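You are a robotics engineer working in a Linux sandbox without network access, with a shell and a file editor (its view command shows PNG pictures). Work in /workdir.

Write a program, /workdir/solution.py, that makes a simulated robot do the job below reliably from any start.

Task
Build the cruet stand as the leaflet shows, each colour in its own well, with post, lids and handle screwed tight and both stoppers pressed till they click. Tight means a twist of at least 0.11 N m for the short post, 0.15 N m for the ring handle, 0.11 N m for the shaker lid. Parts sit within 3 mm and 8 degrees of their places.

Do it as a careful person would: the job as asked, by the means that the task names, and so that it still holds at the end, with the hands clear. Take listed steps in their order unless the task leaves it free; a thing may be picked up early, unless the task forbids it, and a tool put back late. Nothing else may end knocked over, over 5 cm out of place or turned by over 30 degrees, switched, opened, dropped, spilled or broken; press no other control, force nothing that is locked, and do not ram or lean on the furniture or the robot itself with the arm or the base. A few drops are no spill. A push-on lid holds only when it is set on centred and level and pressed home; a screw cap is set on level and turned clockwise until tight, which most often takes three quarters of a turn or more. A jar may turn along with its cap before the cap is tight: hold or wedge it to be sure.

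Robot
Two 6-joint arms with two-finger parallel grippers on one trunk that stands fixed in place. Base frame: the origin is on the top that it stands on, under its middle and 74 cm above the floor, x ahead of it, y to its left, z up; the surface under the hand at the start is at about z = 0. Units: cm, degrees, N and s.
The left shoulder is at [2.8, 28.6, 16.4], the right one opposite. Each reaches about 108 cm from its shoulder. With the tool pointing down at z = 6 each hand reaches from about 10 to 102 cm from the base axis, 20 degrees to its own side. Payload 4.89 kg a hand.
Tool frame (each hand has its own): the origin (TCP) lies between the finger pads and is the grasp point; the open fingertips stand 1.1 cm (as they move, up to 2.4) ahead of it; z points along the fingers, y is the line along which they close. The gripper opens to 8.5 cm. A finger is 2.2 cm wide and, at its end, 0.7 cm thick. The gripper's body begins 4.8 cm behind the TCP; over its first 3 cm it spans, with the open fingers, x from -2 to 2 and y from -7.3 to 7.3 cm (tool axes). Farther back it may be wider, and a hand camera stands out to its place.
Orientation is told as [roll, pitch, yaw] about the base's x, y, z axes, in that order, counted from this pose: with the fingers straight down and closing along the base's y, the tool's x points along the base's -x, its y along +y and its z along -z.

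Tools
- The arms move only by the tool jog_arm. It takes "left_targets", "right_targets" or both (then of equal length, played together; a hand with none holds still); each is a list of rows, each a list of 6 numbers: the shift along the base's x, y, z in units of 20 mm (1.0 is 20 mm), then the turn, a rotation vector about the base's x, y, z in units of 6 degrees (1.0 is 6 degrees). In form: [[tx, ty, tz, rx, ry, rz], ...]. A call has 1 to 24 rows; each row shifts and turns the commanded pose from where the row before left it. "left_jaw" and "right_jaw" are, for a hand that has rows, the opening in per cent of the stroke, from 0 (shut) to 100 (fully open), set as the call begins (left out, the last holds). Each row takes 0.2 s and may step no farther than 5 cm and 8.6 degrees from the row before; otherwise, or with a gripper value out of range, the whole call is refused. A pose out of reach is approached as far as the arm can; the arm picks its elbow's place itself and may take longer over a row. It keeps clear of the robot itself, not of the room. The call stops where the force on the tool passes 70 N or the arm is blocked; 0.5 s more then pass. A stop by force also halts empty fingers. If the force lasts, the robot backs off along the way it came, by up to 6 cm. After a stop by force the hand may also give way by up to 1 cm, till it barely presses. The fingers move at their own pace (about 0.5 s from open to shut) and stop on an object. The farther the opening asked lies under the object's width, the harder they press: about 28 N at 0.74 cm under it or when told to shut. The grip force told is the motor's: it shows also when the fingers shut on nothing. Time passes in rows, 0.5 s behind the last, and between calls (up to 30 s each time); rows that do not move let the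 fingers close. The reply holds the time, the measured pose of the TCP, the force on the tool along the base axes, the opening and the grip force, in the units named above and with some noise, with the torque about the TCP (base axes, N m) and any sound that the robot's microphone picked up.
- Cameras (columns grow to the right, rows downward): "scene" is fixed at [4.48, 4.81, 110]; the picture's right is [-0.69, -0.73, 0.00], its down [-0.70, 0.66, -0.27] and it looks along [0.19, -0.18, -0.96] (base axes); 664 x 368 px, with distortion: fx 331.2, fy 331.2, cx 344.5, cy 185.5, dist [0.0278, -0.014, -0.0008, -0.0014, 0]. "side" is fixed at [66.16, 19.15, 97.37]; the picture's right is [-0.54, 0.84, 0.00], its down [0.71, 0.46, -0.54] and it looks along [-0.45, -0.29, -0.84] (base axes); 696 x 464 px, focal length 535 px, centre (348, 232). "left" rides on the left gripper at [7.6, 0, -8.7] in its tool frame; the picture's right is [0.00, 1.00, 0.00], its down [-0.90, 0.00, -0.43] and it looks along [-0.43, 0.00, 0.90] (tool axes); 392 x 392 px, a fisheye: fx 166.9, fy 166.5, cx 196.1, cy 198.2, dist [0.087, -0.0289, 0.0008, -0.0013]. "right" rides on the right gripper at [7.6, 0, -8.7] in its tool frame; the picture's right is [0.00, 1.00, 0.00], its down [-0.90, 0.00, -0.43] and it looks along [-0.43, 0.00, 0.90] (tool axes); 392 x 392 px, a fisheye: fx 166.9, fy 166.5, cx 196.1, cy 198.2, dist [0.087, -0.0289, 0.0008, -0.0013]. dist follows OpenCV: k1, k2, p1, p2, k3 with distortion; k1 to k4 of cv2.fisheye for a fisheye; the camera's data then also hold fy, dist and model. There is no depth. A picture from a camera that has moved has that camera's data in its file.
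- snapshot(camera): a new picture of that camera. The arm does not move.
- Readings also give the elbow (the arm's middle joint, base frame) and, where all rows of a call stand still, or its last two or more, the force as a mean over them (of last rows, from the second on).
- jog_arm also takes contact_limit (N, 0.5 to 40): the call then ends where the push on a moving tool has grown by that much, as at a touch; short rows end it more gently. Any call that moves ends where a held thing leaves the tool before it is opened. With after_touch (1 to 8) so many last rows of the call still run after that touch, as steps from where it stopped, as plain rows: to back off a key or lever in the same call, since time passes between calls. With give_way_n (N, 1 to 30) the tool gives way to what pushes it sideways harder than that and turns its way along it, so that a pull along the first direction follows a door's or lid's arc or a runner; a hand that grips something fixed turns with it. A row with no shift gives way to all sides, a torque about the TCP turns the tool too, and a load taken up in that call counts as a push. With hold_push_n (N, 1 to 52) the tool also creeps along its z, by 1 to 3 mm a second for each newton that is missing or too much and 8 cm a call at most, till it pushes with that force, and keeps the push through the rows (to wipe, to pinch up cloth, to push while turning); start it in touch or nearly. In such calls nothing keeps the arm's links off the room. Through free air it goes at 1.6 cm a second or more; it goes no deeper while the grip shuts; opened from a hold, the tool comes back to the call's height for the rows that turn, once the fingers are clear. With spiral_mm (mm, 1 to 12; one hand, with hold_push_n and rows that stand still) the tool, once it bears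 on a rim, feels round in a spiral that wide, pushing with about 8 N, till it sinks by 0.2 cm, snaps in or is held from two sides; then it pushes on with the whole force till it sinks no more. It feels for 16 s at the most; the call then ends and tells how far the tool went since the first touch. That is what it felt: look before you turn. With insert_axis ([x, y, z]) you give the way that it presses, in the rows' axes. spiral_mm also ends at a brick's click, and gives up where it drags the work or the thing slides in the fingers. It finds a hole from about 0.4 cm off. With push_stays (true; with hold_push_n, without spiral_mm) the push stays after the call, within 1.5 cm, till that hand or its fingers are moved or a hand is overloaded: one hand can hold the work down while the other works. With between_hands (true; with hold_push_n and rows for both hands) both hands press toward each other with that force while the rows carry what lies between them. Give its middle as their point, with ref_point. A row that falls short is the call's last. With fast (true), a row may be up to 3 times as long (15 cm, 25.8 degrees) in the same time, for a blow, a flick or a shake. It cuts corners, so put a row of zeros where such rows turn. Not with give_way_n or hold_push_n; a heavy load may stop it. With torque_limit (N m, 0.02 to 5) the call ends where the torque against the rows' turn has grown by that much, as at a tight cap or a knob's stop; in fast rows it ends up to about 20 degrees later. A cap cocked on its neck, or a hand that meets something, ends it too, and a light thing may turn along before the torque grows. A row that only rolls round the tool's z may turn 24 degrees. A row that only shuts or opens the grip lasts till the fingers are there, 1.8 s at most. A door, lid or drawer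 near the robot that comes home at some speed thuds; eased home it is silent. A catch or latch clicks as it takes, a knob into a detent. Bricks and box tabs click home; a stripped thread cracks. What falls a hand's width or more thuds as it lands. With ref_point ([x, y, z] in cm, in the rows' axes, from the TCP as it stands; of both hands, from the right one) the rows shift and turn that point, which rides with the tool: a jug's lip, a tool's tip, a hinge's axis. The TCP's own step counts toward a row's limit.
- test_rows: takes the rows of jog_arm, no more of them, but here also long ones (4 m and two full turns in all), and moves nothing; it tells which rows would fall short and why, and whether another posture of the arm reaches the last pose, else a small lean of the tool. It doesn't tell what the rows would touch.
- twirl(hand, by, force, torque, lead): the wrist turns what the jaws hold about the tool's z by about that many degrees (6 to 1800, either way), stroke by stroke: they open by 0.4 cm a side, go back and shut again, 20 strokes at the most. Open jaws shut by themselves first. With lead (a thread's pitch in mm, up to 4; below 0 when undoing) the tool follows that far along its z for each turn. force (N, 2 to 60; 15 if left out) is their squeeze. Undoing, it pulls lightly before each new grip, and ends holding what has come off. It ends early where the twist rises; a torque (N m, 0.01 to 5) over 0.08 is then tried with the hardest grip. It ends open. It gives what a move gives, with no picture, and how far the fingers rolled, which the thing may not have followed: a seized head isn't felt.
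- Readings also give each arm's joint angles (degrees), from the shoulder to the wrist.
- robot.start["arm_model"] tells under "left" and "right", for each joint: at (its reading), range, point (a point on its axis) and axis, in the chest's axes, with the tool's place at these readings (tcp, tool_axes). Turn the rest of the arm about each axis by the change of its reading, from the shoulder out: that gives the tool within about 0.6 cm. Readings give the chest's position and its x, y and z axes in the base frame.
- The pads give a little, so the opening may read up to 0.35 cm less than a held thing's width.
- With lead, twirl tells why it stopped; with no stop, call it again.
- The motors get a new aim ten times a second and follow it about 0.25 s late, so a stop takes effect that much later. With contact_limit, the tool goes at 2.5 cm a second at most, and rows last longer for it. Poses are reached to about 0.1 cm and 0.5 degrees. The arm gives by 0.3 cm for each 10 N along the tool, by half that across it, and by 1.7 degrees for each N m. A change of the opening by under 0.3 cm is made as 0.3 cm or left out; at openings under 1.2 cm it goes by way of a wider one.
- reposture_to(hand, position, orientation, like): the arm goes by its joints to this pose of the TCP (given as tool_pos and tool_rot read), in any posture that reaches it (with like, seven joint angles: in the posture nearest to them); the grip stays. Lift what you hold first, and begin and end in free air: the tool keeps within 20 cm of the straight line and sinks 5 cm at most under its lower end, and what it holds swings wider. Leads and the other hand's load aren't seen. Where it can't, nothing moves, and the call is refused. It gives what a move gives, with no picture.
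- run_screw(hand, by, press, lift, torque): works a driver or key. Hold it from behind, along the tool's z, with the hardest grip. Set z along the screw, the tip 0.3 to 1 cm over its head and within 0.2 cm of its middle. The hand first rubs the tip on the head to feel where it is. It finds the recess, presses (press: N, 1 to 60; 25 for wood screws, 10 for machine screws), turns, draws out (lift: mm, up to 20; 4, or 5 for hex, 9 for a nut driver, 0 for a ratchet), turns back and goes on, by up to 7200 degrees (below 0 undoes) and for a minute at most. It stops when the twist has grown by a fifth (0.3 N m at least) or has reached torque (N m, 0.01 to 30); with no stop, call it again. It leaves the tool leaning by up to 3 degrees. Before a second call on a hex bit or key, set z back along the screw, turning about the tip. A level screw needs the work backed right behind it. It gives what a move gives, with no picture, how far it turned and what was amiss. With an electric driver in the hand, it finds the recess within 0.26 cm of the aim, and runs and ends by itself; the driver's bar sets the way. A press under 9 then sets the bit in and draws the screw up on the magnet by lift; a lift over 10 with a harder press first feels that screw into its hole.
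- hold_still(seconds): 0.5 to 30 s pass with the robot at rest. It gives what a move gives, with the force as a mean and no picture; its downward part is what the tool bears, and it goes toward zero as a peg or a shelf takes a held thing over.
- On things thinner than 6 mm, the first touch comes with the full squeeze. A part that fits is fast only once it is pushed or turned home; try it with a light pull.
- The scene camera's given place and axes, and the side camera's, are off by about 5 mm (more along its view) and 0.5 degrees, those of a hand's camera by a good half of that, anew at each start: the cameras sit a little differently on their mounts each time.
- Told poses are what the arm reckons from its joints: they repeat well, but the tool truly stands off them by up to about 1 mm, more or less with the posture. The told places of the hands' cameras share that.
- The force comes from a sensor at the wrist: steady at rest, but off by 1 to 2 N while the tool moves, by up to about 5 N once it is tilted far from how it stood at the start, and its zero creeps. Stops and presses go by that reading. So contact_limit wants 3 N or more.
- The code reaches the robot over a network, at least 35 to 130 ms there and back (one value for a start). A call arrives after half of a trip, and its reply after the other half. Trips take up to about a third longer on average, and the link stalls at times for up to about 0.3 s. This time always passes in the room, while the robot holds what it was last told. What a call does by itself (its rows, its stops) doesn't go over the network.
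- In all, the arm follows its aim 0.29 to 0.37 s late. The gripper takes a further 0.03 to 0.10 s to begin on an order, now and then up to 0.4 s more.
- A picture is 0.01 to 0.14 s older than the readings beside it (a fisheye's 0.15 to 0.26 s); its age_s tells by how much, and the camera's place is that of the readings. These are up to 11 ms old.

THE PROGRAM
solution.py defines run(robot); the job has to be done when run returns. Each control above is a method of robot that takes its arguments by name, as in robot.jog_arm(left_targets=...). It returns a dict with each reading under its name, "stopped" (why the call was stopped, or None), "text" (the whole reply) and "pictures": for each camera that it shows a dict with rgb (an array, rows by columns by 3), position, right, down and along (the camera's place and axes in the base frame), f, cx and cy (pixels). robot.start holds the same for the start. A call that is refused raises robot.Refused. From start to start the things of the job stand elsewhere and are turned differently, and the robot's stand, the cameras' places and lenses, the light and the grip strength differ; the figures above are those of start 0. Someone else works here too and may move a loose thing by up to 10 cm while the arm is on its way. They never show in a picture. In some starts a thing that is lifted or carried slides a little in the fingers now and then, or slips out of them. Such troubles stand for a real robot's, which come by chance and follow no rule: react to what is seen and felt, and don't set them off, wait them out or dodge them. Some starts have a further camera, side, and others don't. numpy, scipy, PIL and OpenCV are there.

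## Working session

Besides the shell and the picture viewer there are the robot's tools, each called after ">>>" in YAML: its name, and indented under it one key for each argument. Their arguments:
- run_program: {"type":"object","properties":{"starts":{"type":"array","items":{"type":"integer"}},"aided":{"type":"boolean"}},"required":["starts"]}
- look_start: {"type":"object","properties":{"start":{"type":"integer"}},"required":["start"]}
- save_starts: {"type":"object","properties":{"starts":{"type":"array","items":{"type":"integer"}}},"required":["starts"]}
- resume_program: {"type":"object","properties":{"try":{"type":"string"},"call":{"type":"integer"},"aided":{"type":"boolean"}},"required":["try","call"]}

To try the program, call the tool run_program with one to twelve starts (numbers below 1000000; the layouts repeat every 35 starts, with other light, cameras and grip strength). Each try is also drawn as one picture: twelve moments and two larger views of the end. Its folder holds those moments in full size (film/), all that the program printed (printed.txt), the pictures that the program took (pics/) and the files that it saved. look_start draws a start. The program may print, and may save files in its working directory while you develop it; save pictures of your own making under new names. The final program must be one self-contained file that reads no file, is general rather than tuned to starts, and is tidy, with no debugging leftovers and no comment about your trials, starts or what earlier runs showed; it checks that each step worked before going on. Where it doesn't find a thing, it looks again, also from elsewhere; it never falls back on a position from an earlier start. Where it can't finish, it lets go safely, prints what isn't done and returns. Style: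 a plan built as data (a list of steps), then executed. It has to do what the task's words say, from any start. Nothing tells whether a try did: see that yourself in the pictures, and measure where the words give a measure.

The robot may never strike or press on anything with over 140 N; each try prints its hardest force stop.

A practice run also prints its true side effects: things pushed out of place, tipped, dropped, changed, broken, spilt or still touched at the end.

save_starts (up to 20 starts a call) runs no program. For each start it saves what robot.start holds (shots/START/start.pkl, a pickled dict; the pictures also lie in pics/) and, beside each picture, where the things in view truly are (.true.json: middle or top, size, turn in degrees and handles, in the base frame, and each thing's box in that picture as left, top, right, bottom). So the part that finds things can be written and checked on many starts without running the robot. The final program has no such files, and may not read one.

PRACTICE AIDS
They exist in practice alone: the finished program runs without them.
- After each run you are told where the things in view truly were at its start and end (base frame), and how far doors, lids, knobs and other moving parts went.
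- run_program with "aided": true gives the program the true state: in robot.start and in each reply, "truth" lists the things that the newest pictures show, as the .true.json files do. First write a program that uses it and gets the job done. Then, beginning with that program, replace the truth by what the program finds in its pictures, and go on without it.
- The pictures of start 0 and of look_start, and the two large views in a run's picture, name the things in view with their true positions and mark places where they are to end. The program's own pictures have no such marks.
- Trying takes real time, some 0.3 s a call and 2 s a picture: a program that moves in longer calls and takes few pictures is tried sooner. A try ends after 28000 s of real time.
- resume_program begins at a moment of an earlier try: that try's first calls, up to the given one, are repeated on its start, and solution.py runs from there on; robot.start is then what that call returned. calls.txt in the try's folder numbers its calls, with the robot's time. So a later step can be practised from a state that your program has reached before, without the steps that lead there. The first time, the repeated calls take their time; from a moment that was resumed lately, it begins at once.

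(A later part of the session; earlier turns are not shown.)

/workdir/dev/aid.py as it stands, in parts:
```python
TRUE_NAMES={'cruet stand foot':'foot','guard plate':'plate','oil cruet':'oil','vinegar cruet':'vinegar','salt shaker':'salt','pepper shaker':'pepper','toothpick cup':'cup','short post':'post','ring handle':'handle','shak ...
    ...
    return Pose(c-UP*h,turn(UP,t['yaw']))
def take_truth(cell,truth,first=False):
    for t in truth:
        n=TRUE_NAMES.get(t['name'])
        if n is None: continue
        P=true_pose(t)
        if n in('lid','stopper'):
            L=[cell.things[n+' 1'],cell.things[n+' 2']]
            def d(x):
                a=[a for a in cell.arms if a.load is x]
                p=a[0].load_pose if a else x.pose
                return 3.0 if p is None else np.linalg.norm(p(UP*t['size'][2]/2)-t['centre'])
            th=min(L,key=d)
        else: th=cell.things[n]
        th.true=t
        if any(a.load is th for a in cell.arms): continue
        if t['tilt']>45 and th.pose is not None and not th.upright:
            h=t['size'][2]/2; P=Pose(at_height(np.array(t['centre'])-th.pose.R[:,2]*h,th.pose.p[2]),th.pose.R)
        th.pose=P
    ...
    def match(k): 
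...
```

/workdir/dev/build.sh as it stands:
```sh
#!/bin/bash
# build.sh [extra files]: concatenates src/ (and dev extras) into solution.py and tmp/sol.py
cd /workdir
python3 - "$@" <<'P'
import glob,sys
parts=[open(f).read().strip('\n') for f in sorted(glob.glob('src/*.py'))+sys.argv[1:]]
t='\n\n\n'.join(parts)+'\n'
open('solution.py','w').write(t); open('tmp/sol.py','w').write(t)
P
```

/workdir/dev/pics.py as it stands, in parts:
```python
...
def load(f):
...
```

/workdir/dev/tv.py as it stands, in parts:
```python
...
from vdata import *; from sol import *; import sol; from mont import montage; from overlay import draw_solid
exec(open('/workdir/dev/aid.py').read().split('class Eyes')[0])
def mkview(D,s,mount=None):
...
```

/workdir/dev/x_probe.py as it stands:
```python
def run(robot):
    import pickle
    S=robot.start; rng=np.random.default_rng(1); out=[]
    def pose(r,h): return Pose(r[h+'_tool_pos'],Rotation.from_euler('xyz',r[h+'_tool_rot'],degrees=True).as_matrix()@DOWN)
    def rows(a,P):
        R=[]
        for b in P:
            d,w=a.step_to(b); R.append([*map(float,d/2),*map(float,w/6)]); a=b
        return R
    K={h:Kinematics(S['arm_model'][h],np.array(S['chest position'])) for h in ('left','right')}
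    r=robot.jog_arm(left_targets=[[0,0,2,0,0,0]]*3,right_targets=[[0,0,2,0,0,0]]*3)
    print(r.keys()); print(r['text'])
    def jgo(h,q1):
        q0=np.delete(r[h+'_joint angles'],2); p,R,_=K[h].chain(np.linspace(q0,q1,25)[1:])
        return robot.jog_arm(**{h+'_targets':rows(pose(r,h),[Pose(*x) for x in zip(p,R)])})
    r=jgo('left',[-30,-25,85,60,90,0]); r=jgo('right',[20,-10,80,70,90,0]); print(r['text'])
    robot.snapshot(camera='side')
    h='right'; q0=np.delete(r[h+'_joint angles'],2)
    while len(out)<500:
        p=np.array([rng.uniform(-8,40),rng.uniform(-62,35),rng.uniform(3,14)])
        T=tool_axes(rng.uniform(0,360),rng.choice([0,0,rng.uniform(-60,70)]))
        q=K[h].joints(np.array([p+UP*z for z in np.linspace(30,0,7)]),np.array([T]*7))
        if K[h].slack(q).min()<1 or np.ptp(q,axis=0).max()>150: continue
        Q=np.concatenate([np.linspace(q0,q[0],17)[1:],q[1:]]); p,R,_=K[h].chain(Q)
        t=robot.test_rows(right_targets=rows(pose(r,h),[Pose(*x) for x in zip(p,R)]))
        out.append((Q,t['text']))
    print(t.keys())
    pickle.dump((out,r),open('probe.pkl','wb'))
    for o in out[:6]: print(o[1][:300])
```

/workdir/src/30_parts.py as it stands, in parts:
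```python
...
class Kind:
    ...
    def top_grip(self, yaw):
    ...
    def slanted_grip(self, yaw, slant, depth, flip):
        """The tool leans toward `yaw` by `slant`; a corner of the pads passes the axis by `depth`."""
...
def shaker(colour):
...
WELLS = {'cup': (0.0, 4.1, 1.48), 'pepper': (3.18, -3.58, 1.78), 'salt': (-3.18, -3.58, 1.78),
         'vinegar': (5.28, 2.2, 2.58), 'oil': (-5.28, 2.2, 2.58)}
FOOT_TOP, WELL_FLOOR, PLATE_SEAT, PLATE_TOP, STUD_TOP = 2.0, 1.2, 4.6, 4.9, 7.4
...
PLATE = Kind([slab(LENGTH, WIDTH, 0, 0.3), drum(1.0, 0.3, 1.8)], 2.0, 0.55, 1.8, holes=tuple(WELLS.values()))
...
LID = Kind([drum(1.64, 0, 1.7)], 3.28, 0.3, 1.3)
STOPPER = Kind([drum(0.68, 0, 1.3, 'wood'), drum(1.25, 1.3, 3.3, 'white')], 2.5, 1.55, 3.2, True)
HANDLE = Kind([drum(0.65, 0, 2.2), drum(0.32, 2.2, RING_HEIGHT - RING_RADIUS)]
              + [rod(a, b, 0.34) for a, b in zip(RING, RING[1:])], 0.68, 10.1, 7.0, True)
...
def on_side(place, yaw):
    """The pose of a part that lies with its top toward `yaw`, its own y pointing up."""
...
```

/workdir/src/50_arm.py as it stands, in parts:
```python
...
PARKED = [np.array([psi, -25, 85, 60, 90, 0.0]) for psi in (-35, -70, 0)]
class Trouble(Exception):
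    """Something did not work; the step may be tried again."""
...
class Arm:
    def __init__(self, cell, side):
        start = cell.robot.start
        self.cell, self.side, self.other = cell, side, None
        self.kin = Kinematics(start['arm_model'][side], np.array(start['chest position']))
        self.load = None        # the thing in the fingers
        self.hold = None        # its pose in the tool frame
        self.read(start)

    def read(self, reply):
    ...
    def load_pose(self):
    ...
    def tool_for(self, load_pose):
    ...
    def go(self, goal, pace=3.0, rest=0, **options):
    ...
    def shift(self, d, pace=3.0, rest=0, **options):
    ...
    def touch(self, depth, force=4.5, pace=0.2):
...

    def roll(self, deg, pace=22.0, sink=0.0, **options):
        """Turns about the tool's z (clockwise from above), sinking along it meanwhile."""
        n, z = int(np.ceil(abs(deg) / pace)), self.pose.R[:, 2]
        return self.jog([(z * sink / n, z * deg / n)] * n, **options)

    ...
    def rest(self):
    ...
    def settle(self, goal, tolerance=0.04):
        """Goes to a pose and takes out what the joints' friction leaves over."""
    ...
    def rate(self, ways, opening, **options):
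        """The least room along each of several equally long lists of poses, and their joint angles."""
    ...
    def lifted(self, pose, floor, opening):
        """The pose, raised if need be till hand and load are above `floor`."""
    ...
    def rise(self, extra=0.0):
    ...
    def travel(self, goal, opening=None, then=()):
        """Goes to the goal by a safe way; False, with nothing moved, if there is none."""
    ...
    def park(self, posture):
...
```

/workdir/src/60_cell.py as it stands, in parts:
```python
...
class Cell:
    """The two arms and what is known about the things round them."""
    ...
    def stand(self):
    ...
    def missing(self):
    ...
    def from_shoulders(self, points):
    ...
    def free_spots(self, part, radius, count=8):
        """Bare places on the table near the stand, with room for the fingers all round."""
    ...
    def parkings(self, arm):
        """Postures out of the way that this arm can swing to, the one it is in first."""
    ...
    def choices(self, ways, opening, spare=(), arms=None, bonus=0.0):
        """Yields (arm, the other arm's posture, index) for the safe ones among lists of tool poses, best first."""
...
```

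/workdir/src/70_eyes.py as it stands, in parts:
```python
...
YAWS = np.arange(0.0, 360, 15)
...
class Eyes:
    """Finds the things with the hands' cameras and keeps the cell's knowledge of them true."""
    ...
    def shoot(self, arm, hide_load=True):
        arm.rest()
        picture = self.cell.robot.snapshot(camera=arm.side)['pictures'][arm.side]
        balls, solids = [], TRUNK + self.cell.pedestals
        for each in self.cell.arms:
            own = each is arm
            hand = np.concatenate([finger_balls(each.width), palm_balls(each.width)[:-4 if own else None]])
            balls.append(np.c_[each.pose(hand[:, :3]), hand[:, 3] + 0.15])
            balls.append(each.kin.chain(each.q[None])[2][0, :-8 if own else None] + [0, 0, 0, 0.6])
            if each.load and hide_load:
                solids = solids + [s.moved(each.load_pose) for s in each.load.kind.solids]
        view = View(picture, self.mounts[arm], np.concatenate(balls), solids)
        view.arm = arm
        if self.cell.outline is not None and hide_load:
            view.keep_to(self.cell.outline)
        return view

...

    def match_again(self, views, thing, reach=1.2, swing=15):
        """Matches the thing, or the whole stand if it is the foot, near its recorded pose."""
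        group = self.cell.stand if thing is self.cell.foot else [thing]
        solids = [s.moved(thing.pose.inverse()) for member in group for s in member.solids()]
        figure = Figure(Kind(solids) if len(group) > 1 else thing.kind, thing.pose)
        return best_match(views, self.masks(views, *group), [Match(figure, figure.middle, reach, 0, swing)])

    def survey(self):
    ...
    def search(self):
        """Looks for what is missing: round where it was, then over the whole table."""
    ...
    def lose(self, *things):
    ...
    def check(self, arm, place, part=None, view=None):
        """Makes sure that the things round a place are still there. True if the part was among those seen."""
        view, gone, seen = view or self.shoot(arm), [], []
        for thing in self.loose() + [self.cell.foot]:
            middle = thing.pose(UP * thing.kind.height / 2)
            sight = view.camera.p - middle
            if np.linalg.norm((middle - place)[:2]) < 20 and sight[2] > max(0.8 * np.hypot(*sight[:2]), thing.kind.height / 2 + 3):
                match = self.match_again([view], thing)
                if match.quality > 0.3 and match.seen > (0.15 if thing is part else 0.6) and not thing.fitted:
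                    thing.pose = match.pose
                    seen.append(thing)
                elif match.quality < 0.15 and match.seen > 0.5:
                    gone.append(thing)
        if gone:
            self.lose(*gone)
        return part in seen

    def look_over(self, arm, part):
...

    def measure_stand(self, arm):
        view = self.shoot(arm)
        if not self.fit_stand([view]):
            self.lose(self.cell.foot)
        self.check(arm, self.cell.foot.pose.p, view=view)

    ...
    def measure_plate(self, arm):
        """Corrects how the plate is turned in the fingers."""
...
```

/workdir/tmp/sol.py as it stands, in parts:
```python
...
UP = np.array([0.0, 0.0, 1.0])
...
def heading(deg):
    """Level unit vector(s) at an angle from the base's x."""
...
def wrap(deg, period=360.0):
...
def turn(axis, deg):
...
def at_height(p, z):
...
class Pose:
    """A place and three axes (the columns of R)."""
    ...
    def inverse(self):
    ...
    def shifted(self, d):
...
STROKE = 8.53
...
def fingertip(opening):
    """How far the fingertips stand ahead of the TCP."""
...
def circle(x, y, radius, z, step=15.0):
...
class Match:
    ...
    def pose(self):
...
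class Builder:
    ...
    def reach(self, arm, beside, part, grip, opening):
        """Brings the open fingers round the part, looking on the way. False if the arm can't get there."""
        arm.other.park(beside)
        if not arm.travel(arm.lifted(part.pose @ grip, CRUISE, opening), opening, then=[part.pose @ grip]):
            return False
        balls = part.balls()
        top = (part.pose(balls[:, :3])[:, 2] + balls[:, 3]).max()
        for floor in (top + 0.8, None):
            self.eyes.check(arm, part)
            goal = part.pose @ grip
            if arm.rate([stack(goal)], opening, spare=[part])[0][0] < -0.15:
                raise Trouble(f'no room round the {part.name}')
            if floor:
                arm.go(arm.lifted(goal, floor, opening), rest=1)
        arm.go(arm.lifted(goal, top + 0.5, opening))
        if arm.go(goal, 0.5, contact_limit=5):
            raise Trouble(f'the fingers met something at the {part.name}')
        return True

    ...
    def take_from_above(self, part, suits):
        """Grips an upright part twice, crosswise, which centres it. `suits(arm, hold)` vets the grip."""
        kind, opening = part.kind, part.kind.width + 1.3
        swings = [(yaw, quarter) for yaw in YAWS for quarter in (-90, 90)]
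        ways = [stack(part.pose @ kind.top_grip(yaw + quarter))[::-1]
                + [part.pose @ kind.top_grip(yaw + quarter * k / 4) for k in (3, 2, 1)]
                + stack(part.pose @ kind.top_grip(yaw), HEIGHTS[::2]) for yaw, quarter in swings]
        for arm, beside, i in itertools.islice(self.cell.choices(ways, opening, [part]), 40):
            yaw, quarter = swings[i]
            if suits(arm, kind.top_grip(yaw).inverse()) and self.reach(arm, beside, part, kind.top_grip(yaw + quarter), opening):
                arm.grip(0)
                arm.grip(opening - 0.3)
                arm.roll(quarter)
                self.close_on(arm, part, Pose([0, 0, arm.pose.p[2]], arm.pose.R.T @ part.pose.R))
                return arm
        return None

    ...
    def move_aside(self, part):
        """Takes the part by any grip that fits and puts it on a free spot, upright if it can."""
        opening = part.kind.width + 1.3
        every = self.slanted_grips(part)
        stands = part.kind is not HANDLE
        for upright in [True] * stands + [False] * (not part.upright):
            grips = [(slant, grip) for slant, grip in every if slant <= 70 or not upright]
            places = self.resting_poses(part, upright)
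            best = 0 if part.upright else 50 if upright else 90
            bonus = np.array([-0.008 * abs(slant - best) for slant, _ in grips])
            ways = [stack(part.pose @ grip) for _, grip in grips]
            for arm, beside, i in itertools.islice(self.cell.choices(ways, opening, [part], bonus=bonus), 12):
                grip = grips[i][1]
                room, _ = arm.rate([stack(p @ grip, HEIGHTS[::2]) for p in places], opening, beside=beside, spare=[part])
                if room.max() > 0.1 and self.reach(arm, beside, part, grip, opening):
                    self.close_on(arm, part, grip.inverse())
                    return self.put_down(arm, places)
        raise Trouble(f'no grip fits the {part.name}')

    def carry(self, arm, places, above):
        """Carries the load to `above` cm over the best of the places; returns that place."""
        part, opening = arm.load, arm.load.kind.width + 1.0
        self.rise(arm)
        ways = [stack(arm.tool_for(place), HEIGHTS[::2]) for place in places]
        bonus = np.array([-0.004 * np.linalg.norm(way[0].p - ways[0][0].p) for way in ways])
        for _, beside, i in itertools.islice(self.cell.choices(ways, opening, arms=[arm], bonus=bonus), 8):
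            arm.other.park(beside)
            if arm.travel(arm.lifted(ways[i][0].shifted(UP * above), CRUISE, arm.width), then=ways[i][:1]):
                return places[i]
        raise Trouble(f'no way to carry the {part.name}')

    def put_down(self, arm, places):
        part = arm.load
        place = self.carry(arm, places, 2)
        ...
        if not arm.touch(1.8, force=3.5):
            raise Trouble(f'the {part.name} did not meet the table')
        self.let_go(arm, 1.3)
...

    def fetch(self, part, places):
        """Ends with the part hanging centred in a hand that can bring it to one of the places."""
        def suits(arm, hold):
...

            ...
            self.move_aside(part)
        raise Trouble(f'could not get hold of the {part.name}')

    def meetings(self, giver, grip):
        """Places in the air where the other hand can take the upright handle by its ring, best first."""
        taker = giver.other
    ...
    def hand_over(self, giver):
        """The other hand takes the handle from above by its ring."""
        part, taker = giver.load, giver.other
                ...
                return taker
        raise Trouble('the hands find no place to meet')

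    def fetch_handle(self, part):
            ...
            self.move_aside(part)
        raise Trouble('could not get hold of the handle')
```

```bash
cd /workdir && python3 - <<'P'
def sub(f,a,b,n=1):
    t=open(f).read(); assert t.count(a)>=1,(f,a); open(f,'w').write(t.replace(a,b,n))
sub('src/70_eyes.py',"""                if match.quality > 0.3 and match.seen > (0.15 if thing is part else 0.6) and not thing.fitted:
                    thing.pose = match.pose
                    seen.append(thing)
                elif match.quality < 0.15 and match.seen > 0.5:
                    gone.append(thing)
""","""                drift = np.linalg.norm(match.pose(UP * thing.kind.height / 2) - middle)
                if match.seen > 0.5 and (match.quality < 0.15 or drift > 1.5):
                    gone.append(thing)
                elif match.quality > 0.3 and match.seen > (0.15 if thing is part else 0.6) and not thing.fitted:
                    thing.pose = match.pose
                    seen.append(thing)
""")
P
cat > src/80_skills.py <<'E'
# ----------------------------------------------------------------------------- handling the parts

HEIGHTS = (0, 2, 5, 9, 14)


def stack(pose, heights=HEIGHTS):
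    return [pose.shifted(UP * h) for h in heights]


def ways_to(places, hold, sweep=0):
    """For each place, the tool poses that bring a held part down to it and then turn it clockwise by `sweep`."""
    tools = [place @ hold.inverse() for place in places]
    return [stack(tool, HEIGHTS[::-2]) + [tool.turned(UP, -a) for a in range(20, sweep + 21, 20) if sweep] for tool in tools]


class Handler:
    """Picks parts up, stands them upright and carries them."""

    def __init__(self, robot):
        self.cell = Cell(robot)
        self.things = self.cell.things
        self.eyes = Eyes(self.cell)

    def reach(self, arm, beside, part, grip, opening):
        """Brings the open fingers round the part, looking on the way. False if the arm can't get there."""
        arm.other.park(beside)
        sure = (part.pose @ grip).R[2, 2] > -0.95 and self.eyes.look_over(arm, part)
        if not arm.travel(arm.lifted(part.pose @ grip, self.cell.cruise, opening), opening, then=[part.pose @ grip]):
            return False
        balls = part.balls()
        top = (part.pose(balls[:, :3])[:, 2] + balls[:, 3]).max()
        for floor in (top + 0.8, top + 0.5):
            sure |= self.eyes.check(arm, part.pose.p, part)
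            goal = part.pose @ grip
            if arm.rate([stack(goal)], opening, spare=[part])[0][0] < -0.15:
                raise Trouble(f'no room round the {part.name}')
            arm.descend(arm.lifted(goal, floor, opening))
        if not sure:
            self.eyes.lose(part)
        arm.descend(goal)
        return True

    def close_on(self, arm, part, hold):
        arm.grip(0)
        if abs(arm.width - part.kind.width) > 0.4:
            arm.grip(max(arm.width, part.kind.width) + 1.2)
            self.eyes.lose(part)
        arm.load, arm.hold, part.pose = part, hold, None

    def let_go(self, arm, wider=1.0):
        part, part.pose = arm.load, arm.load_pose
        arm.load = arm.hold = None
        arm.grip(part.kind.width + wider)

    def take_from_above(self, part, suits):
        """Grips an upright part twice, crosswise, which centres it. `suits(arm, hold)` vets the grip."""
        kind, opening = part.kind, part.kind.width + 1.3
        swings = [(yaw, quarter) for yaw in YAWS for quarter in (-90, 90)]
        ways = [stack(part.pose @ kind.top_grip(yaw + quarter))[::-1]
                + [part.pose @ kind.top_grip(yaw + quarter * k / 4) for k in (3, 2, 1)]
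                + stack(part.pose @ kind.top_grip(yaw), HEIGHTS[::2]) for yaw, quarter in swings]
        for arm, beside, i in itertools.islice(self.cell.choices(ways, opening, [part]), 60):
            yaw, quarter = swings[i]
            if suits(arm, kind.top_grip(yaw).inverse()) and self.reach(arm, beside, part, kind.top_grip(yaw + quarter), opening):
                arm.grip(0)
                arm.grip(opening - 0.3)
                arm.roll(quarter)
                self.close_on(arm, part, Pose([0, 0, arm.pose.p[2]], arm.pose.R.T @ part.pose.R))
                return arm
        return None

    def slanted_grips(self, part):
        kind = part.kind
        if part.upright:
            depth, angles = 1.3, [(yaw, slant) for yaw in YAWS for slant in (25, 45, 60)]
        else:
            depth, angles = min(kind.axis_height - 0.15, 1.3), [(90, slant) for slant in (30, 45, 60, 70, 90, 115, 135)]
        grips = [(slant, kind.slanted_grip(yaw, slant, depth, flip)) for yaw, slant in angles for flip in (False, True)]
        return grips + [(0, kind.top_grip(yaw)) for yaw in YAWS if part.upright]

    def resting_poses(self, part, upright):
        balls = part.balls()
        if upright:
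            radius = (np.hypot(balls[:, 0], balls[:, 1]) + balls[:, 3]).max()
            return [Pose(spot, turn(UP, yaw)) for spot in self.cell.free_spots(part, radius) for yaw in YAWS[::2]]
        half = (balls[:, 2] + balls[:, 3]).max() / 2
        return [on_side(at_height(spot - heading(yaw) * half, part.kind.axis_height), yaw)
                for spot in self.cell.free_spots(part, half) for yaw in (90, 135, 180, 225, 270)]

    def move_aside(self, part):
        """Takes the part by any grip that fits and puts it on a free spot, upright if it can."""
        opening = part.kind.width + 1.3
        every = self.slanted_grips(part)
        stands = part.kind is not HANDLE
        for upright in [True] * stands + [False] * (not part.upright):
            grips = [(slant, grip) for slant, grip in every if slant <= 70 or not upright]
            places = self.resting_poses(part, upright)
            best = 0 if part.upright else 50 if upright else 90
            bonus = np.array([-0.008 * abs(slant - best) for slant, _ in grips])
            ways = [stack(part.pose @ grip) for _, grip in grips]
            for arm, beside, i in itertools.islice(self.cell.choices(ways, opening, [part], bonus=bonus), 24):
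                grip = grips[i][1]
                room, _ = arm.rate(ways_to(places, grip.inverse()), opening, beside=beside, spare=[part])
                if room.max() > 0.1 and self.reach(arm, beside, part, grip, opening):
                    self.close_on(arm, part, grip.inverse())
                    return self.put_down(arm, places)
        raise Trouble(f'no grip fits the {part.name}')

    def carry(self, arm, places, sweep=0):
        """Carries the load to where it hangs over the best of the places; returns that place."""
        part, opening = arm.load, arm.load.kind.width + 1.0
        arm.rise()
        ways = ways_to(places, arm.hold, sweep)
        bonus = np.array([-0.004 * np.linalg.norm(place.p - places[0].p) for place in places])
        for _, beside, i in itertools.islice(self.cell.choices(ways, opening, arms=[arm], bonus=bonus), 12):
            arm.other.park(beside)
            tool = arm.tool_for(places[i])
            if arm.travel(arm.lifted(tool.shifted(UP * 3), self.cell.cruise, arm.width), then=[tool]):
                return places[i]
        raise Trouble(f'no way to carry the {part.name}')

    def put_down(self, arm, places):
        part = arm.load
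        place = self.carry(arm, places)
        self.eyes.check(arm, place.p)
        arm.descend(arm.tool_for(place).shifted(UP * 2.0))
        if not arm.touch(3.0, force=3.5):
            raise Trouble(f'the {part.name} did not meet the table')
        self.let_go(arm, 1.3)
        part.pose = place
        arm.shift(-arm.pose.R[:, 2] * 2.5, pace=1.2)
        arm.rise()
        self.eyes.check(arm, place.p, part)

    def fetch(self, part, places, sweep=0):
        """Ends with the part hanging centred in a hand that can bring it to one of the places."""
        def suits(arm, hold):
            ways = ways_to(places, hold, sweep)
            return next(self.cell.choices(ways, part.kind.width + 1.0, [part], [arm]), None) is not None

        if part.kind is HANDLE:
            return self.fetch_handle(part)
        for _ in range(4):
            arm = self.take_from_above(part, suits) if part.upright else None
            if arm:
                return arm
            self.move_aside(part)
        raise Trouble(f'could not get hold of the {part.name}')

    def meetings(self, giver, grip):
        """Places in the air where the other hand can take the upright handle by its ring, best first."""
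        taker = giver.other
        held = [Pose([x, y, self.cell.cruise + 2], turn(UP, yaw)) for x in (28, 34, 40) for y in (-14, 0, 14) for yaw in YAWS]
        back = Pose([0, 0, -6])
        room, q = giver.rate([[h @ grip, h @ grip @ back] for h in held], 2.5, beside=PARKED[0], cruising=True)
        options = [(i, held[i] @ HANDLE.top_grip(yaw)) for i in np.nonzero(room > 0.3)[0] for yaw in (0, 180)]
        if not options:
            return []
        beside = np.repeat([q[i, 0] for i, _ in options], 2, axis=0)
        other, _ = taker.rate([stack(pose, (0, 7)) for _, pose in options], 2.5, beside=beside)
        score = [min(room[i], r, 3.0) - 0.01 * np.linalg.norm(held[i].p[:2] - [34, 0]) for (i, _), r in zip(options, other)]
        return [(held[options[k][0]], options[k][1]) for k in np.argsort(score)[::-1][:6] if other[k] > 0]

    def hand_over(self, giver):
        """The other hand takes the handle from above by its ring."""
        part, taker = giver.load, giver.other
        giver.rise()
        for held, ring in self.meetings(giver, giver.hold.inverse()):
            if not giver.travel(giver.tool_for(held)):
                continue
            giver.settle(giver.tool_for(held))
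            if taker.travel(ring.shifted(UP * 7), 2.6, then=[ring]):
                taker.descend(ring)
                taker.settle(ring)
                taker.grip(0)
                if abs(taker.width - HANDLE.width) > 0.3:
                    taker.grip(2.6)
                    raise Trouble('the fingers did not find the ring')
                taker.load, taker.hold = part, taker.pose.inverse() @ giver.load_pose
                giver.load = giver.hold = None
                giver.grip(2.6)
                giver.shift(-giver.pose.R[:, 2] * 6)
                return taker
        raise Trouble('the hands find no place to meet')

    def fetch_handle(self, part):
        for _ in range(3):
            grips = self.slanted_grips(part)
            bonus = np.array([-0.01 * abs(slant - 90) for slant, _ in grips])
            ways = [stack(part.pose @ grip) for _, grip in grips]
            for arm, beside, i in itertools.islice(self.cell.choices(ways, 2.2, [part], bonus=bonus), 12):
                grip = grips[i][1]
                if self.meetings(arm, grip) and self.reach(arm, beside, part, grip, 2.2):
                    self.close_on(arm, part, grip.inverse())
                    return self.hand_over(arm)
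            self.move_aside(part)
        raise Trouble('could not get hold of the handle')
E
cat > src/85_fitting.py <<'E'
# ----------------------------------------------------------------------------- fitting the parts

AROUND = np.concatenate([[[0, 0, 0]], circle(0, 0, 0.18, 0, 60), circle(0, 0, 0.36, 0, 30)])


@dataclass
class Seat:
    """Heights of a part's lower end: on the rim if it misses, set on, and home. Of a thread also its pitch,
    the twist that counts as tight, and the turn and the opening of the fingers for one stroke."""
    rim: float
    rest: float
    home: float
    pitch: float = 0.0
    twist: float = 0.0
    stroke: int = 0
    opening: float = 0.0


POST_SEAT = Seat(3.2, 2.33, FOOT_TOP, 0.125, 0.11, 120, 2.8)
PLATE_ON_POST = Seat(STUD_TOP, PLATE_SEAT, PLATE_SEAT)
HOLE = Seat(PLATE_TOP, 3.2, 3.2)
WELL = Seat(FOOT_TOP, WELL_FLOOR, WELL_FLOOR)
LID_SEAT = Seat(8.2, 7.65, 7.2, 0.3, 0.11, 120, 4.3)
NECK = Seat(13.0, 11.85, 11.7)
HANDLE_SEAT = Seat(STUD_TOP, 6.72, 6.4, 0.09, 0.15, 180, 5.8)


class Builder(Handler):
    """The actions of the plan."""

    def spot(self, well, frame=None):
        """Where a well, or else the middle of the stand, is; as the plate has it, once that is on."""
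        frame = frame or (self.cell.plate if self.cell.plate.fitted else self.cell.foot)
        return frame.pose([*WELLS.get(well, (0, 0))[:2], 0])

    def bring(self, part, well, seat):
        """Fetches the part and holds it over its place on the stand. Returns the arm and the part's aim."""
        def places():
            yaws = [0.0] if part.kind is PLATE else YAWS
            return [Pose(at_height(self.spot(well), seat.home), self.cell.foot.pose.R @ turn(UP, yaw)) for yaw in yaws]

        arm = self.fetch(part, places(), seat.stroke)
        if part.kind is PLATE:
            self.look_past_plate(arm)
        place = self.carry(arm, places(), seat.stroke)
        if part.kind is PLATE:
            self.eyes.measure_plate(arm)
        else:
            self.eyes.measure_stand(arm)
        return arm, Pose(at_height(self.spot(well), seat.home), place.R)

    def look_past_plate(self, arm):
        """Measures the foot from beside it, since the plate in the hand hides what is right below."""
        R = arm.tool_for(self.cell.foot.pose).R
        arm.rise()
        for yaw in (0, 30, -30, 60, -60, 90, -90, 135, -135, 180):
            axes = turn(UP, yaw) @ R
            beside = arm.lifted(Pose(self.cell.foot.pose.p - axes[:, 0] * 19, axes), self.cell.cruise + 3, arm.width)
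            if arm.rate([[beside]], arm.width, cruising=True)[0][0] > 0 and arm.travel(beside):
                return self.eyes.measure_stand(arm)
        raise Trouble('no view of the foot past the plate')

    def feel_in(self, arm, aim, seat):
        """Lowers the load past the rim of its seat, trying round the aim while it meets that rim."""
        def over(offset, height):
            return arm.tool_for(Pose(at_height(aim.p + offset, height), aim.R))

        if arm.load_pose.p[2] > seat.rim + 1.6:
            arm.descend(over(0, seat.rim + 1.2))
        for offset in AROUND:
            arm.settle(over(offset, seat.rim + 0.35))
            arm.touch(seat.rim + 0.65 - seat.rest)
            if arm.load_pose.p[2] < 0.45 * seat.rim + 0.55 * seat.rest:
                return
            arm.shift(UP * (seat.rim + 0.35 - arm.load_pose.p[2]))
        raise Trouble(f'the {arm.load.name} does not go in')

    def leave(self, arm, wider=1.0):
        """Lets go of the load as a new piece of the stand."""
        arm.load.fitted = True
        self.cell.cruise = max(self.cell.cruise, min(arm.load_pose.p[2] + arm.load.kind.height, 15.2) + 1.5)
        self.let_go(arm, wider)

    # -- threads

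    def twist(self, arm):
        """The torque about the tool's axis that opposes a clockwise turn."""
        return -arm.torque @ arm.pose.R[:, 2]

    def screw(self, arm, part, seat, strokes):
        """Turns the gripped part clockwise, stroke by stroke. Yields while turning; the caller ends it."""
        start, turns = arm.pose, (seat.rest - seat.home) / seat.pitch
        for k in range(strokes):
            if k:
                arm.grip(seat.opening)
                arm.roll(-seat.stroke)
                arm.settle(start.shifted(-UP * seat.pitch * min(k * seat.stroke / 360, turns)))
                arm.grip(0)
            arm.shift(-UP * 0.15, rest=1)
            while (left := seat.stroke - wrap(start.yaw - arm.pose.yaw - 90) - 90) > 1.5:
                yield left, k * seat.stroke + seat.stroke - left
            arm.shift(UP * 0.03 * max(arm.force[2], 0))

    def screw_tight(self, arm, part, seat, creep):
        """Screws the part down till the twist rises, then creeps on till it is well over the twist asked."""
        idle, readings, seated = self.twist(arm), [], False
        needed = 360 * (seat.rest - seat.home) / seat.pitch
        for left, turned in self.screw(arm, part, seat, int(1.3 * needed / seat.stroke) + 4):
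            if not seated:
                seated = arm.roll(left, 8, seat.pitch * left / 360, torque_limit=0.8 * seat.twist)
                continue
            arm.roll(creep, creep / 2)
            readings.append(self.twist(arm) - idle)
            best = max(np.median(readings[k:k + 3]) for k in range(len(readings) - 2)) if len(readings) > 2 else 0
            if best > 1.7 * seat.twist or (best > 1.25 * seat.twist and len(readings) > 24):
                return best
            if len(readings) > 40:
                readings, seated = [], False
        raise Trouble(f'the {part.name} does not get tight')

    def screw_on(self, part, seat, creep):
        arm, aim = self.bring(part, None, seat)
        self.feel_in(arm, aim, seat)
        part.pose, arm.load = arm.load_pose, None
        self.screw_tight(arm, part, seat, creep)
        arm.load, arm.hold = part, arm.pose.inverse() @ Pose(at_height(arm.pose.p, seat.home), (arm.pose @ arm.hold).R)
        self.leave(arm, 1.3)
        arm.rise(8 * (part.kind is HANDLE))

    def press_on(self, arm, top, opening, force):
        """Sets the fingertips on top of what was just let go, and presses. Returns the height of that top."""
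        arm.go(Pose(at_height(arm.pose.p, top + fingertip(0) + 0.8), arm.pose.R), 1.5)
        arm.grip(opening)
        idle = arm.force[2]
        if not arm.touch(1.8):
            raise Trouble('the fingertips met nothing')
        met, self.cell.heard = arm.pose.p[2] - fingertip(opening), ''
        for _ in range(12):
            if arm.force[2] - idle > force - 2 or 'heard: snap' in self.cell.heard:
                break
            arm.shift(-UP * min(0.03 * (force - arm.force[2] + idle), 0.3), pace=0.15)
        return met

    # -- the steps

    def look_round(self):
        self.eyes.survey()

    def free_shoulders(self):
        """Moves a cruet away that stands where a shoulder would sweep over it."""
        for cruet in (self.things['vinegar'], self.things['oil']):
            if cruet.pose is not None and cruet.upright and self.cell.from_shoulders(cruet.pose.p) < 24.5:
                self.move_aside(cruet)

    def screw_post(self, post):
        self.screw_on(post, POST_SEAT, 5)

    def lay_plate(self, plate):
        arm, aim = self.bring(plate, None, PLATE_ON_POST)
        self.feel_in(arm, Pose(aim.p, self.cell.foot.pose.R), PLATE_ON_POST)
        self.leave(arm)
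        plate.pose = self.cell.foot.pose.shifted(UP * PLATE_SEAT)
        arm.rise()

    def stand_in_well(self, vessel):
        arm, aim = self.bring(vessel, vessel.name, WELL)
        self.feel_in(arm, aim, HOLE)
        self.feel_in(arm, Pose(self.spot(vessel.name, self.cell.foot), aim.R), WELL)
        self.leave(arm)
        arm.rise()

    def screw_lid(self, lid, shaker):
        """Runs the lid down in the fingers, then tightens it under the fingertips, whose push keeps the shaker from turning."""
        seat = LID_SEAT
        arm, aim = self.bring(lid, shaker.name, seat)
        self.feel_in(arm, aim, seat)
        start, lid.pose, arm.load = arm.pose, Pose(aim.p), None
        for left, _ in self.screw(arm, lid, seat, 5):
            if arm.roll(left, 12, seat.pitch * left / 360, torque_limit=0.15):
                break
        arm.grip(seat.opening)
        lid.fitted = True
        for _ in range(6):
            arm.go(start.shifted(UP * 2.6))
            idle, readings = self.twist(arm), []
            top = self.press_on(arm, seat.rest + LID.height, 1.4, 45)
            while len(readings) < seat.stroke / 6 and not (len(readings) > 5 and np.median(readings[-6:]) > 1.3 * seat.twist):
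                arm.roll(6, 3)
                readings.append(self.twist(arm) - idle)
            print(top, np.round(readings, 2))
            arm.shift(UP * 3, pace=0.6)
            if np.median(readings[-6:]) > 1.3 * seat.twist:
                return arm.rise()
        raise Trouble(f'the {lid.name} does not get tight')

    def press_stopper(self, stopper, cruet):
        arm, aim = self.bring(stopper, cruet.name, NECK)
        self.feel_in(arm, aim, NECK)
        self.leave(arm)
        self.press_on(arm, NECK.rest + STOPPER.height, 0, 42)
        arm.shift(UP * 4, pace=0.8)
        if 'heard: snap' not in self.cell.heard:
            raise Trouble(f'the {stopper.name} did not click')

    def screw_handle(self, handle):
        self.screw_on(handle, HANDLE_SEAT, 2)

    def withdraw(self):
        for arm in self.cell.arms:
            arm.rise()
            arm.park(self.cell.parkings(arm)[0])

    def recover(self):
        """Gets the hands clear and empty, and finds what has gone missing."""
        for arm in self.cell.arms:
            if not arm.load and arm.force[2] > 8:
                arm.shift(UP * 0.03 * arm.force[2])
            if not arm.load and arm.width > 0.3:
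                arm.grip(min(arm.width + 0.8, STROKE))
            arm.rise(3)
        self.eyes.search()
        for arm in self.cell.arms:
            if arm.load:
                self.put_down(arm, self.resting_poses(arm.load, arm.load.kind is not HANDLE))
E
cat > src/90_plan.py <<'E'
# ----------------------------------------------------------------------------- the job

@dataclass
class Step:
    aim: str
    action: object
    parts: tuple = ()


PLAN = [
    Step('find the parts', Builder.look_round),
    Step('make room for the shoulders', Builder.free_shoulders),
    Step('screw the post onto the foot', Builder.screw_post, ('post',)),
    Step('lay the guard plate on the post', Builder.lay_plate, ('plate',)),
    Step('stand the cup in its well', Builder.stand_in_well, ('cup',)),
    Step('stand the pepper shaker in its well', Builder.stand_in_well, ('pepper',)),
    Step('stand the salt shaker in its well', Builder.stand_in_well, ('salt',)),
    Step('screw a lid onto the pepper shaker', Builder.screw_lid, ('lid 1', 'pepper')),
    Step('screw a lid onto the salt shaker', Builder.screw_lid, ('lid 2', 'salt')),
    Step('stand the vinegar cruet in its well', Builder.stand_in_well, ('vinegar',)),
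    Step('stand the oil cruet in its well', Builder.stand_in_well, ('oil',)),
    Step('press a stopper into the vinegar cruet', Builder.press_stopper, ('stopper 1', 'vinegar')),
    Step('press a stopper into the oil cruet', Builder.press_stopper, ('stopper 2', 'oil')),
    Step('screw the ring handle onto the post', Builder.screw_handle, ('handle',)),
    Step('take the hands away', Builder.withdraw),
]
ATTEMPTS = 6


def carry_out(builder, step):
    """True once the step has worked."""
    parts = [builder.things[name] for name in step.parts]
    for attempt in range(ATTEMPTS):
        try:
            if attempt or any(part.pose is None for part in parts):
                builder.recover()
            if any(part.pose is None for part in parts):
                raise Trouble('a part is nowhere in sight')
            step.action(builder, *parts)
            return True
        except Trouble as trouble:
            print(f'{step.aim}: {trouble}')
    return False


def run(robot):
    builder = Builder(robot)
    for number, step in enumerate(PLAN):
        if not carry_out(builder, step):
            print('Not done:', '; '.join(rest.aim for rest in PLAN[number:]))
            return
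    print('The cruet stand is built.')
E
python3 - <<'P'
def sub(f,a,b,n=1):
    t=open(f).read(); assert t.count(a)>=1,(f,a); open(f,'w').write(t.replace(a,b,n))
sub('/workdir/src/50_arm.py',"""    def roll(self, deg""","""    def descend(self, goal):
        \"\"\"Goes over the goal, then straight down to it, heeding any touch on the way.\"\"\"
        self.go(Pose(at_height(goal.p, max(goal.p[2], self.pose.p[2])), goal.R), rest=1)
        if self.go(goal, 0.8, contact_limit=6):
            raise Trouble(f'the {self.side} hand met something on its way down')

    def roll(self, deg""")
P
cat > dev/harness.py <<'E'
# ---- dev harness
import os,json,pickle,time,sys
exec(open('/workdir/dev/aid.py').read().split('def take_truth')[0])
np.set_printoptions(precision=2,suppress=True,linewidth=170)
CFG=json.load(open('/workdir/tmp/cfg.json'))
class Proxy:
    def __init__(s,robot,n=0): s.r=robot; s.n=n; s.start=robot.start; s.Refused=robot.Refused; s.truth={}; s.clock=0; s.f=open('trace.txt','w',buffering=1); s.last=None
    def __getattr__(s,name):
        f=getattr(s.r,name)
        def call(**kw):
            s.n+=1; r=f(**kw); s.clock=r.get('clock',s.clock)
            if name=='snapshot': s.last=r.get('truth'); s.on_snap(r,kw)
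            if name=='jog_arm':
                h='left' if 'left_targets' in kw else 'right'
                ex=[l[:70] for l in r['text'].split('\n') if not l.startswith(('left','right','chest','clock'))]
                st=[]; fr=sys._getframe(2)
                while fr and len(st)<6 and fr.f_code.co_name!='carry_out': st.append(fr.f_code.co_name); fr=fr.f_back
                s.f.write(f"{s.n} {s.clock:.0f} {'<'.join(st[1:])} {h[0]} {r[h+'_tool_pos']} {r[h+'_tool_rot']} w{r[h+'_width']} F{r[h+'_wrist_force']} T{r[h+'_wrist_torque']} {ex or ''}\n")
                for l in ex:
                    if 'heard' in l and 'snap' not in l: print('   ',s.n,l)
            return r
        return call
    def on_snap(s,r,kw):
        fr=sys._getframe(3); s.f.write(f"{s.n} snap {kw['camera']} {fr.f_code.co_name}\n")
def true_of(P,th,pose):
    n=th.name.split()[0]; L=[t for t in (P.last or []) if TRUE_NAMES.get(t['name'])==n]
    if not L or pose is None: return None
    c=pose(UP*th.kind.height/2); t=min(L,key=lambda t:np.linalg.norm(c-t['centre']))
    return f"{th.name} err{c-np.array(t['centre'])} tilt{t['tilt']} dyaw{wrap(pose.yaw-t['yaw']):.0f}"
def pk(p): return None if p is None else (p.p,p.R)
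def up(p): return None if p is None else Pose(*p)
def dump(B):
    c=B.cell
    return dict(things={n:{k:(pk(v) if k=='pose' else v) for k,v in vars(t).items() if k not in('kind','name')} for n,t in B.things.items()},outline=c.outline,wall=c.wall,cruise=c.cruise,
        mounts=[pk(B.eyes.mounts[a]) for a in c.arms],cal=[a in B.eyes.calibrated for a in c.arms],model=c.robot.start['arm_model'])
def restore(B,D):
    c=B.cell; c.outline,c.wall,c.cruise=D['outline'],D['wall'],D['cruise']
    for n,d in D['things'].items():
        for k,v in d.items(): setattr(B.things[n],k,up(v) if k=='pose' else v)
    for a,m,k in zip(c.arms,D['mounts'],D['cal']):
        B.eyes.mounts[a]=up(m)
        if k: B.eyes.calibrated.add(a)
def hook(cls,name,after):
    f=getattr(cls,name)
    def g(s,*a,**k):
        r=f(s,*a,**k); after(s,r,*a,**k); return r
    setattr(cls,name,g)
_carry_out,_run=carry_out,run
def run(robot):
    global Builder,carry_out,PLAN
    first=0; D=None; P=Proxy(robot)
    if 'arm_model' not in robot.start or robot.start['clock']>0:
        t,first=CFG['resume']; D=pickle.load(open(f'/workdir/runs/{t}/state{first}.pkl','rb')); P.n=D['n']; robot.start['arm_model']=D['model']
    def log(*a): P.f.write('# '+' '.join(map(str,a))+'\n')
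    def shot(s,v,arm,*a,**k):
        if P.last:
            for e in s.cell.arms:
                if e.load: log('inhand',true_of(P,e.load,e.load_pose))
    hook(Eyes,'shoot',shot)
    hook(Eyes,'check',lambda s,r,arm,place,part=None,view=None: part and log('check',r,true_of(P,part,part.pose)))
    hook(Eyes,'match_again',lambda s,m,views,th,*a: log('  match',th.name,'q%.2f s%.2f'%(m.quality,m.seen),(m.pose.p-th.pose.p)[:2]) if m.quality<.45 or np.linalg.norm(m.pose.p-th.pose.p)>.5 else 0)
    hook(Rim,'fit',lambda s,r,views,masks,pose,**k: log('rim',len(views),r[0].p-pose.p,'dyaw %.1f close %d'%(wrap(r[0].yaw-pose.yaw),r[2])))
    hook(Eyes,'measure_stand',lambda s,r,arm: log('stand',true_of(P,s.cell.foot,s.cell.foot.pose),true_of(P,s.cell.plate,s.cell.plate.pose)))
    hook(Builder,'screw_tight',lambda s,r,*a: print('    twist',r))
    init=Builder.__init__
    def binit(s,r):
        init(s,r)
        if D: restore(s,D)
    Builder.__init__=binit
    full=PLAN; PLAN=full[first:CFG.get('stop',99)]; marks=[]
    def carry_out(b,step):
        k=full.index(step); d=dump(b); d['n']=P.n; pickle.dump(d,open(f'state{k}.pkl','wb')); log('STEP',k,step.aim); marks.append(f'{k}:{P.n}')
        return _carry_out(b,step)
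    t0=time.time()
    try: _run(P)
    finally: print('calls',*marks,'end',P.n,'robot %d s real %d s'%(P.clock,time.time()-t0))
E
echo '{"stop":99}' > tmp/cfg.json; dev/build.sh dev/harness.py && python3 -c "
import sys; sys.path.insert(0,'tmp'); import sol; print('ok')"
```

```text
ok
```

>>> run_program:
  starts: [0]
  aided: true

```text
start 0: the program ran to its end; ended at 698 s after 635 calls; force stops 0; side effects: none; picture: runs/031_start0/film.png
truly, at the start (base frame, cm): cruet stand foot middle [32.1, -7.8, 1.6], turned -88.0 degrees; guard plate middle [33.3, -38.1, 0.9], turned 91.0 degrees; oil cruet middle [26.3, -52.3, 5.9], turned -41.0 degrees; vinegar cruet middle [18.0, 11.3, 5.9], turned -11.0 degrees; salt shaker middle [43.6, -21.8, 3.5], turned 21.0 degrees; pepper shaker middle [49.0, 5.9, 3.5], turned -46.0 degrees; toothpick cup middle [11.5, -24.4, 3.1], turned -57.0 degrees; short post middle [19.1, -9.9, 0.9], turned -156.0 degrees; ring handle middle [34.3, 7.9, 0.6], turned 60.0 degrees; shaker lid middle [42.2, -6.1, 0.9], turned 79.0 degrees; shaker lid middle [42.7, 1.4, 0.9], turned -152.0 degrees; cruet stopper middle [47.8, -6.2, 1.3], turned -176.0 degrees; cruet stopper middle [18.7, 2.6, 1.3], turned 33.0 degrees; leaflet middle [64.4, -3.1, 13.3], turned -87.0 degrees; parts block middle [43.0, 18.5, 1.2], turned -90.0 degrees
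truly, at the end (base frame, cm): cruet stand foot middle [32.0, -7.8, 1.6], turned -88.0 degrees; guard plate middle [33.3, -38.1, 0.9], turned 91.0 degrees; oil cruet middle [29.9, 22.2, 5.9], turned -46.0 degrees; vinegar cruet middle [18.0, 11.3, 5.9], turned -11.0 degrees; salt shaker middle [43.6, -21.8, 3.5], turned 21.0 degrees; pepper shaker middle [49.0, 5.9, 3.5], turned -46.0 degrees; toothpick cup middle [11.5, -24.4, 3.1], turned -57.0 degrees; short post middle [32.0, -7.8, 5.0], turned -38.0 degrees; ring handle middle [34.3, 7.9, 0.6], turned 60.0 degrees; shaker lid middle [42.2, -6.1, 0.9], turned 79.0 degrees; shaker lid middle [42.7, 1.4, 0.9], turned -152.0 degrees; cruet stopper middle [47.8, -6.2, 1.3], turned -176.0 degrees; cruet stopper middle [18.7, 2.6, 1.3], turned 33.0 degrees
screw the post onto the foot: no longer in its place: post
screw the post onto the foot: the post has slipped out of the fingers
screw the post onto the foot: a part is nowhere in sight
screw the post onto the foot: a part is nowhere in sight
screw the post onto the foot: a part is nowhere in sight
screw the post onto the foot: a part is nowhere in sight
Not done: screw the post onto the foot; lay the guard plate on the post; stand the cup in its well; stand the pepper shaker in its well; stand the salt shaker in its well; screw a lid onto the pepper shaker; screw a lid onto the salt shaker; stand the vinegar cruet in its well; stand the oil cruet in its well; press a stopper into the vinegar cruet; press a stopper into the oil cruet; screw the ring handle onto the post; take the hands away
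calls 0:0 1:100 2:131 end 635 robot 697 s real 320 s
```

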